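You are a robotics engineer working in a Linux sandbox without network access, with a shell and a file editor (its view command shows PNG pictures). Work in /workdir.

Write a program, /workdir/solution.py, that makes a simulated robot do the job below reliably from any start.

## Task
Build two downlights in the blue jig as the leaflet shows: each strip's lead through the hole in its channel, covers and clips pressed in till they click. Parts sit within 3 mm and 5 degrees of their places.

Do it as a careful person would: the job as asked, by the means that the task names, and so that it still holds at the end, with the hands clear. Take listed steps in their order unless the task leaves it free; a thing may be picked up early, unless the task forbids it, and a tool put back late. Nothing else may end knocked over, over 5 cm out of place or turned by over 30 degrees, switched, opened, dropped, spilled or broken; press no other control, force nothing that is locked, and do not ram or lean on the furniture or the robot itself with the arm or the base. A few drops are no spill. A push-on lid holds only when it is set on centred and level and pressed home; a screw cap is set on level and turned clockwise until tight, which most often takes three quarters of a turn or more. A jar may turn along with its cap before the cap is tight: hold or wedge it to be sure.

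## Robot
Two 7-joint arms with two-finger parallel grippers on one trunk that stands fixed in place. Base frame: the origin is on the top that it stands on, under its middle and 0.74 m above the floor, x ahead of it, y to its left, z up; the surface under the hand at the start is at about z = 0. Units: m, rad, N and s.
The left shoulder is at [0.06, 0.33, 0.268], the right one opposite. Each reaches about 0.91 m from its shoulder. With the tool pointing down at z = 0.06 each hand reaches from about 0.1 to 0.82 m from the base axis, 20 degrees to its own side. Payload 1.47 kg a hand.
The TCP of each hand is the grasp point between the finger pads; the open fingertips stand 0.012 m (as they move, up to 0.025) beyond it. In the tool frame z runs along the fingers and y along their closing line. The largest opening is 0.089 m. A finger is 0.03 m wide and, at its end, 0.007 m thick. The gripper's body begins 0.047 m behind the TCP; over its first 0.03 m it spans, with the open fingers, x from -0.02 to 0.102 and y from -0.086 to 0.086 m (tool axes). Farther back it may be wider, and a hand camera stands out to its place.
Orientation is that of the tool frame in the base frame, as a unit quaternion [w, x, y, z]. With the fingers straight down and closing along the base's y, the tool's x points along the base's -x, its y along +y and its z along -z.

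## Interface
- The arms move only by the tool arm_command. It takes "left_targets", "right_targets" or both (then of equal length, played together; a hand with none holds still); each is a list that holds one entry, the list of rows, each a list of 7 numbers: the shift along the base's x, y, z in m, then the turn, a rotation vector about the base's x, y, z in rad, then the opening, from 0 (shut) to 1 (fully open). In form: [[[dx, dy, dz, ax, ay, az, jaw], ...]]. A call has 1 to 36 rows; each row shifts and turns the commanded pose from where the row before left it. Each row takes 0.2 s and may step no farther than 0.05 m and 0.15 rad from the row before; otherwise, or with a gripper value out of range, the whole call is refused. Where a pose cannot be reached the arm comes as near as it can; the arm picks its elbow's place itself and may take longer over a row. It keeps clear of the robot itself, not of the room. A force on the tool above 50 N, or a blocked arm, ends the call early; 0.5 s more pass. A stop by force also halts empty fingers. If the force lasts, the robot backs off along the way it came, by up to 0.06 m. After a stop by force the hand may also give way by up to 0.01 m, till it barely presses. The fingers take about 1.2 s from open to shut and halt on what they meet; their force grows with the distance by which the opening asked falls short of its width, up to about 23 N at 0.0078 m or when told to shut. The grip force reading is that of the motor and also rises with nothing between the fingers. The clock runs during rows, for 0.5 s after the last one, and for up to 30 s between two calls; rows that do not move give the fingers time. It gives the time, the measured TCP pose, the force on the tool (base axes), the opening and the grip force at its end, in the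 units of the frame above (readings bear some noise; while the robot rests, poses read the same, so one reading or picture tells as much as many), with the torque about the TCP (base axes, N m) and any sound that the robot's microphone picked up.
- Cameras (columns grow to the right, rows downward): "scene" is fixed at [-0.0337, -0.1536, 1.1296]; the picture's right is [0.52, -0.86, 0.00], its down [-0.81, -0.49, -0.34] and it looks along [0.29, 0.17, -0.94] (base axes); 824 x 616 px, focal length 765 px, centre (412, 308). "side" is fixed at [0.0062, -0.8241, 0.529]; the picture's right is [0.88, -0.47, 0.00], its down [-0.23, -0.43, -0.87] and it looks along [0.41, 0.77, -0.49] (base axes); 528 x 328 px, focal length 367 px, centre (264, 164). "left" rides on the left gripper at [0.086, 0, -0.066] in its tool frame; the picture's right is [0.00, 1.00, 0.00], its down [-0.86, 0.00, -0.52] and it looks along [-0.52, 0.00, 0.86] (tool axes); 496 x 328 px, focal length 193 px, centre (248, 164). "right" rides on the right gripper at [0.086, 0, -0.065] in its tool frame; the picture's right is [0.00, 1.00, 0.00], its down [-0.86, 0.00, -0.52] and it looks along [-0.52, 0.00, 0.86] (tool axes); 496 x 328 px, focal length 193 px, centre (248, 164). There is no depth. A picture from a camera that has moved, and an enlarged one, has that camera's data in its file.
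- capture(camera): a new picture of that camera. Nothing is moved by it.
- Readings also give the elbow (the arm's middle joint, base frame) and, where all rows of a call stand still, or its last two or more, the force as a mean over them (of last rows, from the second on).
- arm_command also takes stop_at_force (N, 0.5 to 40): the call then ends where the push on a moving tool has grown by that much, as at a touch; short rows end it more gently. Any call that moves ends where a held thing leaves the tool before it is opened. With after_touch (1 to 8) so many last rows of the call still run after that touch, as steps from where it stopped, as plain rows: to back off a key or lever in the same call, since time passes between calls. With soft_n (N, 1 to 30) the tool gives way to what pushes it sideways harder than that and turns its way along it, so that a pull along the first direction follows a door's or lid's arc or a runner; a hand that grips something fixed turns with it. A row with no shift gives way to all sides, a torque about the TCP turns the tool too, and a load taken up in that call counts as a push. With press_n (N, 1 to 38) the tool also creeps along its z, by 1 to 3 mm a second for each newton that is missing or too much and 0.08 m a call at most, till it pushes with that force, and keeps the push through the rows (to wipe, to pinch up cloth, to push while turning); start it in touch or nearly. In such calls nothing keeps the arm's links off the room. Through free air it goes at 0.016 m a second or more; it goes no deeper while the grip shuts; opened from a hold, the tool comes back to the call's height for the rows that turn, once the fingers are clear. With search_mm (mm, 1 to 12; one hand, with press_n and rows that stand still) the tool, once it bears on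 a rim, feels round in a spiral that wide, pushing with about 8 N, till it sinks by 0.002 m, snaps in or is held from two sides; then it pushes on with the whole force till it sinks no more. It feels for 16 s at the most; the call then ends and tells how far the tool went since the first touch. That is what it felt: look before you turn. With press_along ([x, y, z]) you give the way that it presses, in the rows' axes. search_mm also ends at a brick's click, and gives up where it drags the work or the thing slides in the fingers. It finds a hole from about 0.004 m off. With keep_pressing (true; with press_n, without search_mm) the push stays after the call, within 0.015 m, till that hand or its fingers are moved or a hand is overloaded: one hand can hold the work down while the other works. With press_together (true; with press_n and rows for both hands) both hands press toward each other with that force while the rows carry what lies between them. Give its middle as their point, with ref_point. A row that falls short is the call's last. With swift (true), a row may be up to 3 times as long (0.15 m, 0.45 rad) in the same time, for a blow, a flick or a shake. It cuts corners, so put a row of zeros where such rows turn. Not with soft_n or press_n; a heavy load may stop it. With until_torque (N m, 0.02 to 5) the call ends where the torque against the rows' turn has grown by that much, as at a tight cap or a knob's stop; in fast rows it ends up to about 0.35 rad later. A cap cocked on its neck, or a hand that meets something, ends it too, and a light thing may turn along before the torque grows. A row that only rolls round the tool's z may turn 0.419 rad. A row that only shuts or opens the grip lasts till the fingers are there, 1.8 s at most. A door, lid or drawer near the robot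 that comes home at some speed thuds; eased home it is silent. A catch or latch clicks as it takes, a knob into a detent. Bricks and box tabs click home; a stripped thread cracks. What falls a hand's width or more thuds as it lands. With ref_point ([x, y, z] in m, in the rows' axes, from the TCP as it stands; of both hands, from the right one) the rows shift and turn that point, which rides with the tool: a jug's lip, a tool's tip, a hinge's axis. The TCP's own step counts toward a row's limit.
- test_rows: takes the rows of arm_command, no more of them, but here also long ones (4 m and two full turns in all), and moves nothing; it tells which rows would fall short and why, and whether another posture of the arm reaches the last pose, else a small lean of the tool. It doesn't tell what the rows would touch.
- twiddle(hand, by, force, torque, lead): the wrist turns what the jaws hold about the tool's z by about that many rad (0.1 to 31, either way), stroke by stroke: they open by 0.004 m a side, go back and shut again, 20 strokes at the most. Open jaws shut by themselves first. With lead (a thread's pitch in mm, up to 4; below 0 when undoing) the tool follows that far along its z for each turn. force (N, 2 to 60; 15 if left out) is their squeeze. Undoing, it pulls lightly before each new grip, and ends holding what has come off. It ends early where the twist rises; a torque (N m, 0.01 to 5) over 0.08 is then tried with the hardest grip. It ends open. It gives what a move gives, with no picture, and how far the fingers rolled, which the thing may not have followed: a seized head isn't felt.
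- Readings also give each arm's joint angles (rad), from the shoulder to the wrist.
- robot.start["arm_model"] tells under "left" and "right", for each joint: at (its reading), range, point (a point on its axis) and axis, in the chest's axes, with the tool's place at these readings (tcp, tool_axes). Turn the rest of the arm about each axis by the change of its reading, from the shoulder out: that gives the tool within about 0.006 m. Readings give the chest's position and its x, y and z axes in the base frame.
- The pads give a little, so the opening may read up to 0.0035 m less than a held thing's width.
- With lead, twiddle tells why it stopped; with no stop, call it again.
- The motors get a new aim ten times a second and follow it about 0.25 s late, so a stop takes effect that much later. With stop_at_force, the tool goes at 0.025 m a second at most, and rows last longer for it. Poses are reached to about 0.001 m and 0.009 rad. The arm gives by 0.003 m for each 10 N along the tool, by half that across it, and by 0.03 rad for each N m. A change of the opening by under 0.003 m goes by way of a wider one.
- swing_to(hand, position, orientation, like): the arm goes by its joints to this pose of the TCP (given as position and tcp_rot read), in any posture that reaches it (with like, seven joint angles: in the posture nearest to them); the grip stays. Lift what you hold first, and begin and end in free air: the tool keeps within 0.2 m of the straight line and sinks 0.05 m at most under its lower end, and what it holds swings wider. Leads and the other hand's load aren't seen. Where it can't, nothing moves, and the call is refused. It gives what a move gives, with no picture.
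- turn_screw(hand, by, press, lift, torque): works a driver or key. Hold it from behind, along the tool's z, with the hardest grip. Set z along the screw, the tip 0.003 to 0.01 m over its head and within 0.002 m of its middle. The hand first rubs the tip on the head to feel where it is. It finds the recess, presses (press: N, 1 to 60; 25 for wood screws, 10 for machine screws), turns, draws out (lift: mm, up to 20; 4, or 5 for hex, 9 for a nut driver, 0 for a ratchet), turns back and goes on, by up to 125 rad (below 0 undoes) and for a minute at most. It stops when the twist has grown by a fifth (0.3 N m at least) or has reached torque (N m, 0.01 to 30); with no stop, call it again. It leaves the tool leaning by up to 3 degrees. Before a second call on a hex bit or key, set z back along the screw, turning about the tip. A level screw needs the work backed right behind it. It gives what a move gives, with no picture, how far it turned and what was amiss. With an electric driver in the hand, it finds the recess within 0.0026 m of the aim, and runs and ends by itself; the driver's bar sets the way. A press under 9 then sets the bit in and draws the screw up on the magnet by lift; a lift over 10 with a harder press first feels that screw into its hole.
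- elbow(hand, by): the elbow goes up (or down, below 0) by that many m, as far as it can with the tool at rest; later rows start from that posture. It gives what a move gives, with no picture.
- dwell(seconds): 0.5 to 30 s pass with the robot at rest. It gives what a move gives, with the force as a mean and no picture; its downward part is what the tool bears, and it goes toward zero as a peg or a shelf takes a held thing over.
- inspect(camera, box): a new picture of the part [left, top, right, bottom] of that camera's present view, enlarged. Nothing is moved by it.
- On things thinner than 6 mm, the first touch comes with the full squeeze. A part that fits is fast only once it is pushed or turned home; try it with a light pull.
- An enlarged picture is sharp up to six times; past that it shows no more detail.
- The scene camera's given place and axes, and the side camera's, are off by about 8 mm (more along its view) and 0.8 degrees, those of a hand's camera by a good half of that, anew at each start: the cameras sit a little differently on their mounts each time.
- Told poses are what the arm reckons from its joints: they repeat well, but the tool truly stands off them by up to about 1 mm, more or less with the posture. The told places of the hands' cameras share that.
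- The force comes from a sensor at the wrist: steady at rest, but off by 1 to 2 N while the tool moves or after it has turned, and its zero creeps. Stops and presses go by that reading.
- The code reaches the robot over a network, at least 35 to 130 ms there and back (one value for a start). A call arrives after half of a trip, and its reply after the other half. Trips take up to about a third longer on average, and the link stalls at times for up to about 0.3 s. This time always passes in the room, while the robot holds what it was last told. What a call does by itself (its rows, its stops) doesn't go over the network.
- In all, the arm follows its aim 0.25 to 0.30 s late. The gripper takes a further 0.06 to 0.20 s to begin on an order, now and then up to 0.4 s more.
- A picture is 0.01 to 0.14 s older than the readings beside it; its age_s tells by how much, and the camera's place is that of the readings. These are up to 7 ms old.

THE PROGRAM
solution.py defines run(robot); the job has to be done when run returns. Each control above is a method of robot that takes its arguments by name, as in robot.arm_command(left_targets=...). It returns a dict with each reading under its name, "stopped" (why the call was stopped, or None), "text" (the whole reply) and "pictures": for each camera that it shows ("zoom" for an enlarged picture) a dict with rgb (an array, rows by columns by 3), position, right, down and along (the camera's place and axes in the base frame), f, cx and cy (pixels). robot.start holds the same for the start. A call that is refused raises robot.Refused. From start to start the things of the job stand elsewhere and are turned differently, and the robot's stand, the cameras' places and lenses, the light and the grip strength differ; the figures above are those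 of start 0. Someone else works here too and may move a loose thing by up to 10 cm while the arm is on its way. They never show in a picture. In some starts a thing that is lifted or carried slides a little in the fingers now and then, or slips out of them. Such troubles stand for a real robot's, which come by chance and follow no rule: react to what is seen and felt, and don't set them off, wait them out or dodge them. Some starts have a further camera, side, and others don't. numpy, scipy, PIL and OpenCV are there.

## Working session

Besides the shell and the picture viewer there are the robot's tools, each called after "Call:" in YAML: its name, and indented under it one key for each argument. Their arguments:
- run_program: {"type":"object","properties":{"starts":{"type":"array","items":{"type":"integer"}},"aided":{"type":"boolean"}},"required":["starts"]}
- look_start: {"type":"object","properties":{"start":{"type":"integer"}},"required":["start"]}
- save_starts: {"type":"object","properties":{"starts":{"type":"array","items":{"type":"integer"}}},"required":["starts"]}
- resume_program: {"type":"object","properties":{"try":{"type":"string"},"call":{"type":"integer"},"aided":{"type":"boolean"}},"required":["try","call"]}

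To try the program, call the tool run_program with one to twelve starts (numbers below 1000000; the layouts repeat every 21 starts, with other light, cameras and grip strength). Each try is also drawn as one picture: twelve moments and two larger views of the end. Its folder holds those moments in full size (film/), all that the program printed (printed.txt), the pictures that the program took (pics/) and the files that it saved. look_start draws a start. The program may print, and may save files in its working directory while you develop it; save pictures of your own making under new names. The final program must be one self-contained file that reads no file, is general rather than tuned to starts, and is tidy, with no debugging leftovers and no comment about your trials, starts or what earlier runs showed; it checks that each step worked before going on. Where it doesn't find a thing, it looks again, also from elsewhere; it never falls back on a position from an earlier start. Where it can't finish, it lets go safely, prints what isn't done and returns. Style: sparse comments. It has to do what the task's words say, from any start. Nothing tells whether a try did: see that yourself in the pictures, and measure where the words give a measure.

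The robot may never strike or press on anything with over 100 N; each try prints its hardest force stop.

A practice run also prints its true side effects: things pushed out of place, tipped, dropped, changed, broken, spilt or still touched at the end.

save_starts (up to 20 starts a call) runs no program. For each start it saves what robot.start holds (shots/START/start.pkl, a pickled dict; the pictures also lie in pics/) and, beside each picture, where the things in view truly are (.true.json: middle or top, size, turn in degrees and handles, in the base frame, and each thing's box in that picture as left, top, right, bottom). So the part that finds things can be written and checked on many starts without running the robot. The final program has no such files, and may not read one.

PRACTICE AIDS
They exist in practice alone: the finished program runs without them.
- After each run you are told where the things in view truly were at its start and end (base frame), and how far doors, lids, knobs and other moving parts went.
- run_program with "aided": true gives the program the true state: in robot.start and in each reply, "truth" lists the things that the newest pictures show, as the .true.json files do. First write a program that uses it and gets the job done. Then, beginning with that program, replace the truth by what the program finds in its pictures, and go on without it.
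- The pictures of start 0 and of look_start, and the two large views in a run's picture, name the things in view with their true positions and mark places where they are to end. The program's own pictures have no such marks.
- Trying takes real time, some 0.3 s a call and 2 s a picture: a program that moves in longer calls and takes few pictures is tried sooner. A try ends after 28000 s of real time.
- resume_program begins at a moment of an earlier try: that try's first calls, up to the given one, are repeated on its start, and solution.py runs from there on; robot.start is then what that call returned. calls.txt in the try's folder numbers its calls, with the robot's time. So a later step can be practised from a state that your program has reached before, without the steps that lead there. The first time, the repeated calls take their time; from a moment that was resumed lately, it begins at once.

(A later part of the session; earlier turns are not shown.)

View /workdir/v/s.png

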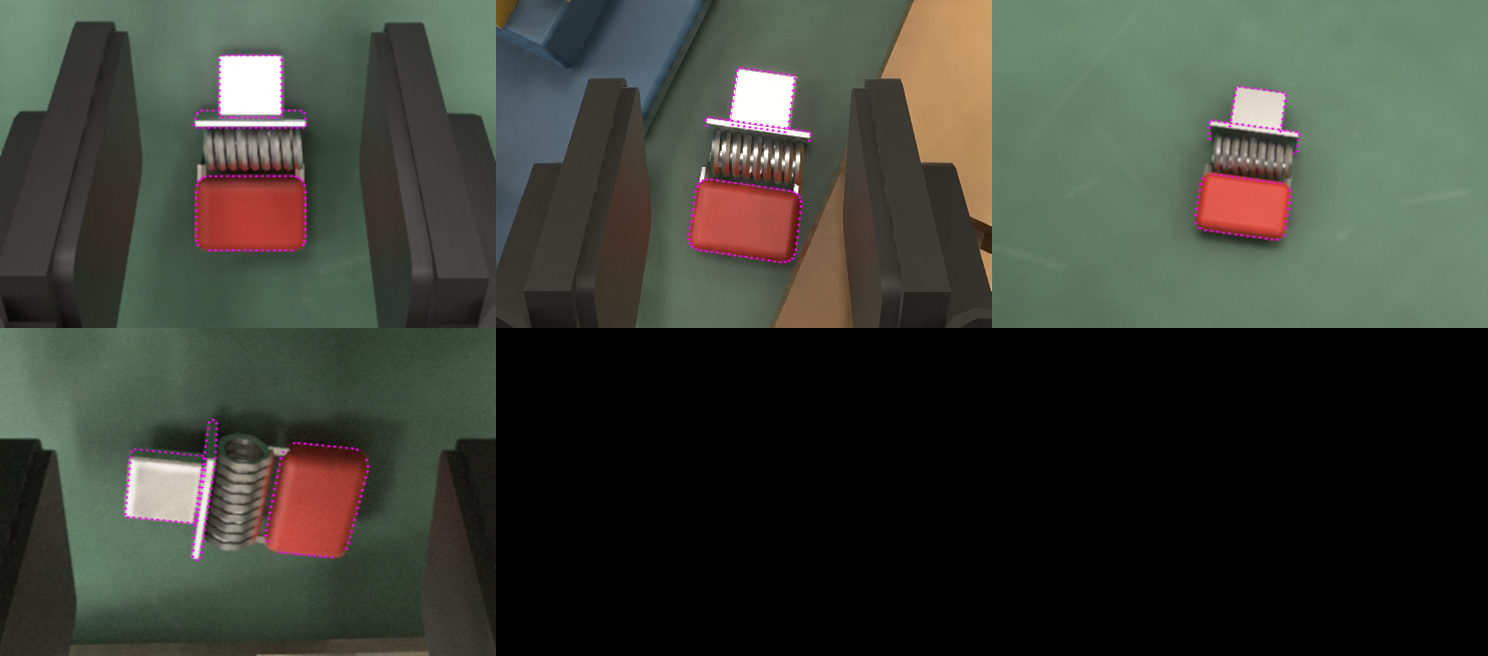

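```bash
cd /workdir && wc -l src/*.py && ls runs | tail -30 && cat build.py
```

```text
   108 src/a_math.py
   364 src/b_shapes.py
   263 src/c_vision.py
   423 src/d_find.py
   224 src/e_arm.py
   193 src/f_cell.py
   318 src/g_plan.py
   252 src/h_hands.py
   230 src/i_job.py
  2375 total
015_start46
015_start48
015_start55
016_start31
017_start63
017_start65
017_start67
017_start68
017_start69
017_start70
017_start72
017_start74
017_start75
017_start78
017_start79
017_start80
019_start72
020_start100
020_start84
020_start85
020_start86
020_start87
020_start89
020_start91
020_start92
020_start93
020_start94
020_start96
020_start97
021_start96
"""build.py final | dev [checkpoint.pkl [experiment.py]]"""
import glob,sys,os
s=''.join(open(f).read() for f in sorted(glob.glob('/workdir/src/*.py')))
if sys.argv[1]=='final':
    s=''.join(l for l in s.splitlines(True) if not l.strip().startswith('DEBUG('))
    assert 'DEBUG' not in s
else:
    s+=open('/workdir/dev/prelude.py').read()+f"RESUME = {os.path.abspath(sys.argv[2]) if len(sys.argv)>2 and sys.argv[2] else None!r}\n"
    if len(sys.argv)>3: s+=open(sys.argv[3]).read()
compile(s,'solution.py','exec'); open('/workdir/solution.py','w').write(s); print(len(s.splitlines()),'lines')
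```

```bash
cd /workdir && for f in src/*.py; do diff -q $f /tmp/src_020/$(basename $f); done; cat src/b_shapes.py
```

```text
Files src/b_shapes.py and /tmp/src_020/b_shapes.py differ
Files src/d_find.py and /tmp/src_020/d_find.py differ
Files src/e_arm.py and /tmp/src_020/e_arm.py differ
Files src/f_cell.py and /tmp/src_020/f_cell.py differ
Files src/g_plan.py and /tmp/src_020/g_plan.py differ
Files src/h_hands.py and /tmp/src_020/h_hands.py differ
Files src/i_job.py and /tmp/src_020/i_job.py differ


# ---------------------------------------------------------------- solids

class Boxes:
    """A set of oriented boxes."""

    def __init__(self, centre, axes, half):
        self.centre, self.axes, self.half = centre, axes, half

    @staticmethod
    def of(*spans):
        """Each span is (x0, x1, y0, y1, z0, z1) in millimetres."""
        s = np.array(spans, float).reshape(-1, 3, 2) * MM
        return Boxes(s.mean(2), np.tile(np.eye(3), (len(s), 1, 1)), np.abs(s[..., 1] - s[..., 0]) / 2)

    @staticmethod
    def join(sets):
        sets = [Boxes.of(), *sets]
        return Boxes(*(np.concatenate([getattr(s, name) for s in sets]) for name in ("centre", "axes", "half")))

    def at(self, T):
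        return Boxes(apply(T, self.centre), T[:3, :3] @ self.axes, self.half)

    def grown(self, by):
        return Boxes(self.centre, self.axes, np.maximum(self.half + by, 1e-5))

    def swept(self, way):
        shifts = np.outer(np.linspace(0, 1, 2 + int(norm(way) / 0.012)), way)
        return Boxes((shifts[:, None] + self.centre).reshape(-1, 3), np.tile(self.axes, (len(shifts), 1, 1)),
                     np.tile(self.half, (len(shifts), 1)))

    def only(self, keep):
        return Boxes(self.centre[keep], self.axes[keep], self.half[keep])

    def near(self, point, radius):
        return self.only(self.distances(np.array([point]))[:, 0] < radius)

    def before(self, eye, point, radius):
        """Those that may hide a part of a ball from the eye."""
        share = np.linspace(0, 1, 25)
        return self.only((self.distances(eye + np.outer(share, point - eye)) < radius * share + 0.01).any(1))

    def corners(self):
        signs = np.array(list(itertools.product((-1, 1), repeat=3)))
        return (self.centre[:, None] + (signs * self.half[:, None]) @ self.axes.transpose(0, 2, 1)).reshape(-1, 3)

    def reach(self):
        return (np.abs(self.axes) @ self.half[..., None])[..., 0]

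    def lowest(self):
        return float((self.centre - self.reach())[:, 2].min())

    def distances(self, points):
        out = np.maximum(np.abs((points - self.centre[:, None]) @ self.axes) - self.half[:, None], 0)
        return np.sqrt((out * out).sum(2))

    def gap(self, other, enough=0.02):
        """A lower bound of the distance between two sets; negative where they overlap."""
        offset = other.centre - self.centre[:, None]
        i, j = np.nonzero((np.abs(offset) - self.reach()[:, None] - other.reach()).max(2) < enough)
        if not len(i):
            return enough
        a, b = self.axes[i].transpose(0, 2, 1), other.axes[j].transpose(0, 2, 1)
        lines = np.concatenate([a, b, cross(a[:, :, None], b[:, None]).reshape(-1, 9, 3) + 1e-9], 1)
        lines /= np.linalg.norm(lines, axis=2, keepdims=True)
        gaps = (np.abs(lines @ offset[i, j, :, None]) - np.abs(lines @ self.axes[i]) @ self.half[i, :, None]
                - np.abs(lines @ other.axes[j]) @ other.half[j, :, None])
        return min(enough, float(gaps.max(1).min()))

    def hide(self, eye, points):
        """Which of the points are hidden from the eye."""
        origin = (eye - self.centre[:, None]) @ self.axes
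        slope = 1 / ((points - eye) @ self.axes + 1e-12)
        middle, spread = -origin * slope, self.half[:, None] * np.abs(slope)
        low, high = middle - spread, middle + spread
        enter = np.maximum(np.maximum(low[..., 0], low[..., 1]), low[..., 2])
        leave = np.minimum(np.minimum(high[..., 0], high[..., 1]), high[..., 2])
        return ((enter < leave) & (enter < 1) & (enter > 0)).any(0)


def ring(x0, x1, y0, y1, z):
    return np.array([[x0, y0, z], [x1, y0, z], [x1, y1, z], [x0, y1, z]], float)


def block(x0, x1, y0, y1, z0, z1, radius=0):
    corners = np.vstack([ring(x0, x1, y0, y1, z0), ring(x0, x1, y0, y1, z1)])
    if not radius:
        return corners
    bulge = np.array([unit(d) for d in itertools.product((0, 1), repeat=3) if any(d)]) - 1
    return (corners[:, None] + np.sign(corners - corners.mean(0))[:, None] * bulge * radius).reshape(-1, 3)


def disc(x, y, z, radius):
    return np.array([[x + radius * math.cos(a), y + radius * math.sin(a), z] for a in np.arange(12) * 30 * DEG])


BRIGHT = np.array([1, 1, 1]) / 3
YELLOW = np.array([0.5, 0.5, -1])
WARM = np.array([1, -0.35, -0.35])
RED = np.array([1, -0.7, -0.3])
GREEN = np.array([-0.6, 1, -0.2])
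ANY = np.zeros(3)
SIDES = (-1, 1)


class Shape:
    """Solids for clearance; convex outlines as (corners, the colour that is stronger inside, the sides that
    they show from), of which the first few are the main ones; and the directions that are up when it rests."""

    def __init__(self, name, boxes, outlines=(), main=1, rests=(EZ,)):
        self.name, self.boxes, self.main, self.rests = name, boxes, main, rests
        self.outlines = [(np.array(corners) * MM, colour, np.reshape(sides, (-1, 3)))
                         for corners, colour, *sides in outlines]
        self.corners = boxes.corners()
        self.radius = float(np.linalg.norm(self.corners, axis=1).max())
        self.core = boxes.grown(-0.7 * MM)


def jig_shape():
    spans, outlines = [(-84.5, 84.5, -130.5, 130.5, 0, 10)], []
    profile = ((0, 30), (7.3, 30), (7.3, 41.3), (3.5, 41.3), (0, 36.1))
    for nest, i in itertools.product((-65, 65), SIDES):
        spans.append((i * 35, i * 67, nest - 46, nest + 46, 10, 30))
        spans.append((i * 72.5, i * 81, nest * 1.81, nest * 1.94, 10, 12))
        for j in SIDES:
            spans.append((i * 60.5, i * 67.8, nest + j * 18, nest + j * 38, 30, 41.3))
            spans.append((i * 38, i * 60, nest + j * 39.5, nest + j * 46.8, 30, 41.3))
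            outlines.append([(i * (60.6 + u), nest + j * y, z) for u, z in profile for y in (18.1, 37.9)])
            outlines.append([(i * x, nest + j * (39.6 + u), z) for u, z in profile for x in (38, 59.8)])
    return Shape("jig", Boxes.of(*spans), [(corners, YELLOW) for corners in outlines])


def leaflet_shape():
    slope = turn(EY, -LEAFLET_SLOPE)
    boxes = Boxes.join([Boxes.of((0, 312, -217, 217, -12, 2)).at(slope), Boxes.of((90, 270, -217, 217, 0, 120))])
    return Shape("leaflet", boxes)


LEAFLET_SLOPE = 55 * DEG
JIG = jig_shape()
LEAFLET = leaflet_shape()
HOLDER = Shape("clip holder", Boxes.of((-23.2, 23.2, -90, 90, 0, 18)), [(block(-23.2, 23.2, -90, 90, 0, 18), RED)])
RACK = Shape(
    "rack",
    Boxes.of((-62, 62, -99, 99, 0, 8), *[(s * 44, s * 61.4, -94, 94, 8, 56) for s in SIDES]),
    [(block(-62, 62, -99, 99, 0, 8), -GREEN)] + [(block(s * 58.4, s * 61.4, -94, 94, 8, 55.8), -GREEN) for s in SIDES])
FLANGE = ring(-70.5, 70.5, -52, 52, 48)
HOUSING = Shape(
    "housing",
    Boxes.of((-62, 62, -18, 18, 0, 24), (-61, 61, -10, 10, 24, 48),
             *[span for s in SIDES for span in (
                 (s * 6, s * 62, -41, 41, 0, 24), (-62, 62, s * 34, s * 41, 0, 24),
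                 (-70.5, 70.5, s * 42, s * 52, 44, 48), (s * 61, s * 70.5, -52, 52, 44, 48),
                 (-65, 65, s * 42, s * 45, 20, 44), (s * 61, s * 65, -45, 45, 20, 44),
                 (s * 76.5, s * 87.5, -10.5, 10.5, 8, 20), (s * 60, s * 77, -8, 8, 8, 12))]),
    [(FLANGE, BRIGHT, EZ)] + [(ring(-61, 61, s * 10, s * 42, 48), -BRIGHT, EZ) for s in SIDES])
LEAD_AND_LEDS = [
    (block(-3.5, 3.5, -2.5, 2.5, -39.4, -28), -BRIGHT),
    (np.vstack([disc(0, 0, -26, 1.6)[::2], disc(0, 0, -3, 1.6)[::2]]), -BRIGHT),
    *[(ring(x - 2, x + 2, -2, 2, 0.6), YELLOW, EZ + EY / 4, EZ - EY / 4) for x in 18.7 * (np.arange(6) - 2.5)]]
STRIP = Shape(
    "strip",
    Boxes.of((-56, 56, -7.5, 7.5, -1.6, 0), (-1.6, 1.6, -1.6, 1.6, -28, -1.6), (-3.5, 3.5, -2.5, 2.5, -39.6, -28)),
    [(block(-56, 56, -7.5, 7.5, -1.6, 0), BRIGHT, EZ + EY / 4, EZ - EY / 4),
     *[(block(-56, 56, s * 7.4, s * 7.5, -1.6, 0), BRIGHT, s * EY / 3 - EZ, s * EY) for s in SIDES], *LEAD_AND_LEDS],
    main=3, rests=(EZ, unit((0, 1, 0.14)), unit((0, -1, 0.14)), -EZ))
REFLECTOR = Shape(
    "reflector",
    Boxes.of((-56, 56, -8, 8, -21.5, -19),
             *[span for s in SIDES for span in (
                 (-60.5, 60.5, s * 13.5, s * 15.5, -12, 0), (s * 58.5, s * 60.5, -15.5, 15.5, -12, 0),
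                 (-58, 58, s * 8, s * 12, -17, -12))]),
    [(ring(-60.5, 60.5, -15.5, 15.5, 0), BRIGHT, EZ), (ring(-58.5, 58.5, -13.5, 13.5, 0), -BRIGHT, EZ)],
    rests=(EZ, -EZ, EY, -EY, unit((0, 9.5, 7.5)), unit((0, -9.5, 7.5))))
SUNK_REFLECTOR = Shape("reflector", REFLECTOR.boxes, [(ring(-58.5, 58.5, -13.5, 13.5, 0), -BRIGHT, EZ)])
COVER = Shape(
    "cover",
    Boxes.of((-63.5, 63.5, -18.5, 18.5, -8, 0), (-57.5, 57.5, -12.5, 12.5, -14, -8)),
    [(block(-63.5, 63.5, -18.5, 18.5, -8, 0, 2), WARM)],
    rests=(EZ, -EZ, EY, -EY))
CLIP = Shape(
    "clip",
    Boxes.of((-2.5, 2.5, -10, 10, 4.5, 17.5), (-4.5, 4.5, -10, 10, -6.4, 3), (-1.2, 1.2, -5.7, 5.7, -17.4, -6.4)),
    [(block(-2.5, 2.5, -10, 10, 4.6, 17.5, 2), RED), (block(-1.2, 1.2, -5.7, 5.7, -17.3, -6.4), ANY),
     (block(-4.5, 4.5, -10, 10, -6.4, -5.3), ANY)],
    rests=(EX, -EX, EY, -EY))
PARTS = {HOUSING: 2, STRIP: 4, REFLECTOR: 4, COVER: 4, CLIP: 4}

# The long parts as they look from any side and on any ground.
ANYHOW = {shape: Shape(shape.name, shape.boxes, outlines, main, shape.rests) for shape, main, outlines in (
    (HOUSING, 3, [(FLANGE, ANY, EZ), *[(ring(-61, 61, s * 10, s * 42, 48), ANY, EZ) for s in SIDES]]),
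    (STRIP, 3, [(block(-56, 56, -7.5, 7.5, -1.6, 0), ANY), *LEAD_AND_LEDS]),
    (REFLECTOR, 4, [
        (np.vstack([block(-60.5, 60.5, -15.5, 15.5, -12, 0), ring(-56, 56, -8, 8, -21.5)]), ANY),
        *[(block(-60.5, 60.5, s * 15.4, s * 15.5, -12, 0), ANY, s * EY + EZ / 2, s * EY - EZ / 2) for s in SIDES],
        (ring(-58.5, 58.5, -13.5, 13.5, 0), -BRIGHT, EZ + 2 * EY, EZ - 2 * EY), (ring(-54, 54, -6, 6, -21.5), ANY)]),
    (COVER, 2, [(block(-63.5, 63.5, -18.5, 18.5, -8, 0, 2), ANY), (block(-57.5, 57.5, -12.5, 12.5, -14, -8), ANY)]))}


def seat_of(shape):
    """A fitted part's pose in what takes it, the jig or a housing; its twin lies half a turn from it."""
    seats = {HOUSING: (0, 65, 30), STRIP: (0, 26, 25.6), REFLECTOR: (0, 26, 47.3), COVER: (0, 26, 56), CLIP: (82, 0, 26.4)}
    return pose(np.array(seats[shape]) * MM)


class Thing:
    """A shape at a pose; look is the shape whose outlines it was found by, and seat is where it is fitted."""
    seat = None

    def __init__(self, shape, T, belief=1.0, look=None):
        self.shape, self.T, self.belief, self.look = shape, T, belief, look or shape

    @property
    def position(self):
        return self.T[:3, 3]

    @property
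    def boxes(self):
        return self.shape.boxes.at(self.T)

    def matches(self, T):
        return apart(self.T, T)[0] < 0.008 and min(apart(self.T @ twin, T)[1] for twin in TWINS) < 25 * DEG

    def holds(self, point, margin=0.01):
        """Whether this is a part and the point lies within its bounds, or nearly."""
        local, corners = apply(inv(self.T), point), self.shape.corners
        return self.shape in PARTS and (np.abs(local - np.clip(local, corners.min(0), corners.max(0))) < margin).all()


# ---------------------------------------------------------------- the robot's build

FULL_OPENING = 0.0889


def fingertip(opening):
    """How far the fingertips stand beyond the TCP; the fingers swing on 55 mm links."""
    return math.sqrt(0.055 ** 2 - (opening / 2 - 0.009) ** 2) - 0.0299


@functools.lru_cache(64)
def finger_boxes(opening, inner=None):
    """The fingers; with inner, all that they sweep between the two openings."""
    y, tip = opening / 2 / MM, fingertip(opening) / MM
    y0 = y if inner is None else inner / 2 / MM
    return Boxes.of(*[span for s in SIDES for span in (
        (-16, 16, s * y0, s * (y + 6.7), tip - 42, tip), (-8.5, 8.5, s * y0, s * (y + 13.7), tip - 42, tip - 7.5))])


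@functools.lru_cache(64)
def palm_boxes(opening):
    y, tip = opening / 2 / MM, fingertip(opening) / MM
    return Boxes.of(
        (-20, 20, -48, 48, -77, -47), (-38, 38, -52, 52, -150, -77),
        (72, 122, -19, 19, -112, -57), (30, 108, -10, 10, -175, -95),
        *[span for s in SIDES for span in (
            (-15, 15, s * (y + 1), s * (y + 22), tip - 54, tip - 40),
            (-15, 15, s * 10, s * (y + 37), tip - 62, tip - 52),
            (-15, 15, s * 10, s * min(51 + 0.87 * y, 86), tip - 105, tip - 60))])


def hand_boxes(opening, inner=None):
    return Boxes.join([finger_boxes(opening, inner), palm_boxes(opening)])


STAND = Boxes.join([
    Boxes.of((-48, 48, -48, 48, 0, 100), (-110, 85, -30, 30, 95, 135)),
    Boxes.of((-22, 22, -22, 22, 0, 900)).at(pose((0.005, 0, 0.13), rot(EY * -17 * DEG)))])
ARM_FOOT = Boxes.join(
    Boxes.of((-63, 63, -26, 26, 0, 12), (-46, 46, -19, 19, 12, 150), (-58, 58, -24, 24, 150, 220)).at(turn(EZ, a * DEG))
    for a in (0, 45, 90, 135))


class Chain:
    """Kinematics of one arm."""

    def __init__(self, start, hand):
        model = start["arm_model"][hand]
        chest = pose(start["chest position"], rot(rotvec(np.array(start["chest axes"]).T)))
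        self.at = np.array(model["at"])
        margin = np.array([0.15, 0.1, 0.15, 0.06, 0.15, 0.12, 0.2])
        self.low, self.high = np.array(model["range"]).T + [margin, -margin]
        self.low[5], self.high[5] = 0.12, 2.4  # the wrist neither flips nor folds
        points = apply(chest, model["point"])
        self.axes = np.array([unit(chest[:3, :3] @ a) for a in model["axis"]])
        self.lines = np.array([[[*point, 1], [*axis, 0]] for point, axis in zip(points, self.axes)]).transpose(0, 2, 1)
        self.twists = np.zeros((7, 4, 4))
        for twist, point, axis in zip(self.twists, points, self.axes):
            twist[:3] = cross(axis, np.array([EX, EY, EZ, -point])).T
        u, _, v = np.linalg.svd(np.array(model["tool_axes"]).T)
        self.tool = chest @ pose(model["tcp"], u @ v)
        self.shoulder = points[0]

    def forward(self, q):
        """The tool's pose, and a point on each joint's axis and its direction."""
        change = (q - self.at)[:, None, None]
        links = np.eye(4) + np.sin(change) * self.twists + (1 - np.cos(change)) * (self.twists @ self.twists)
        for span in (1, 2, 4):
            links[span:] = links[:-span] @ links[span:]
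        lines = links[:, :3] @ self.lines
        return links[6] @ self.tool, lines[..., 0], lines[..., 1]

    def solve(self, goal, q, swivel=None):
        """Joint angles for a tool pose, from q on; swivel is the wished roll of the upper arm."""
        q = np.clip(q, self.low, self.high)
        last = math.inf
        for i in range(30):
            T, points, axes = self.forward(q)
            error = np.concatenate([goal[:3, 3] - T[:3, 3], 0.3 * rotvec(goal[:3, :3] @ T[:3, :3].T)])
            pull = np.zeros(7)
            if swivel is not None and i < 5:
                pull[2] = swivel - q[2]
            elif norm(error) < 5e-4:
                return q
            elif i > 7 and norm(error) > 0.93 * last:
                break
            last = norm(error)
            J = np.vstack([cross(axes, T[:3, 3] - points).T, 0.3 * axes.T])
            for _ in range(2):
                step = pull + J.T @ np.linalg.solve(J @ J.T + 2e-4 * np.eye(6), error - J @ pull)
                stuck = ((q <= self.low) & (step < 0)) | ((q >= self.high) & (step > 0))
                if not stuck.any():
                    break
                J[:, stuck] = 0
            q = np.clip(q + step * min(1, 0.6 / (np.abs(step).max() + 1e-9)), self.low, self.high)
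        return None

    def postures(self, goal):
        """Postures that reach a tool pose, the plain elbow-up one first."""
        wrist = goal[:3, 3] - 0.247 * goal[:3, 2] - self.shoulder
        if norm(wrist) > 0.715:
            return
        bearing = math.atan2(wrist[1], wrist[0]) * self.axes[0, 2]
        for swivel, roll in ((0, 0), (0, 1.3), (0, -1.3), (0.7, 0), (-0.7, 0), (1.4, 0), (-1.4, 0), (0, 2.7), (0, -2.7)):
            q = np.array([bearing - swivel, -0.3, swivel, 2.3, roll, 1.1, 0])
            T, _, axes = self.forward(q)
            M = T[:3, :3].T @ goal[:3, :3]
            q[6] = math.atan2(M[1, 0] - M[0, 1], M[0, 0] + M[1, 1]) * (axes[6] @ T[:3, 2])
            q = self.solve(goal, q, swivel)
            if q is not None and q[3] > 0.65:
                yield q

    def stages(self, a, b):
        """Splits a swing into parts in which the tool keeps near a straight line."""
        shares = np.linspace(0, 1, 7)[:, None]
        path = np.array([self.forward(q)[0][:3, 3] for q in a + shares * (b - a)])
        stray = np.linalg.norm(path - path[0] - shares * (path[-1] - path[0]), axis=1).max()
        if stray < 0.14 and path[:, 2].min() > path[[0, -1], 2].min() - 0.03:
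            return [b]
        return self.stages(a, (a + b) / 2) + self.stages((a + b) / 2, b)

    def body(self, q):
        """The tool's pose, and spheres (centres, radii) round the links from the shoulder out."""
        T, p, a = self.forward(q)
        upper, fore = p[2] - p[1], a[4] * np.sign(a[4] @ (p[3] - p[4]))
        shoulder, elbow, wrist = a[[1, 3, 5]] * [[1], [-1], [-1]] * self.axes[0, 2]
        spheres = [(p[1], 0.064), (p[1] + 0.09 * shoulder, 0.064), (p[1] + 0.09 * shoulder + 0.3 * upper, 0.058),
                   (p[1] + 0.5 * upper + 0.03 * shoulder, 0.064), (p[1] + 0.75 * upper, 0.056),
                   (p[3], 0.058), (p[3] + 0.08 * elbow, 0.058), (p[4] + 0.29 * fore + 0.07 * elbow, 0.058),
                   (p[4] + 0.25 * fore + 0.01 * elbow, 0.056), (p[4] + 0.17 * fore, 0.052),
                   (p[4] + 0.11 * fore + 0.04 * wrist, 0.046), (p[4] + 0.05 * fore + 0.06 * wrist, 0.038),
                   (p[4] + 0.04 * wrist, 0.046), (p[4] - 0.005 * wrist, 0.05)]
        spheres += [(T[:3, 3] - back * T[:3, 2], 0.046) for back in (0.26, 0.215, 0.17)]
        return T, np.array([s[0] for s in spheres]), np.array([s[1] for s in spheres])
```

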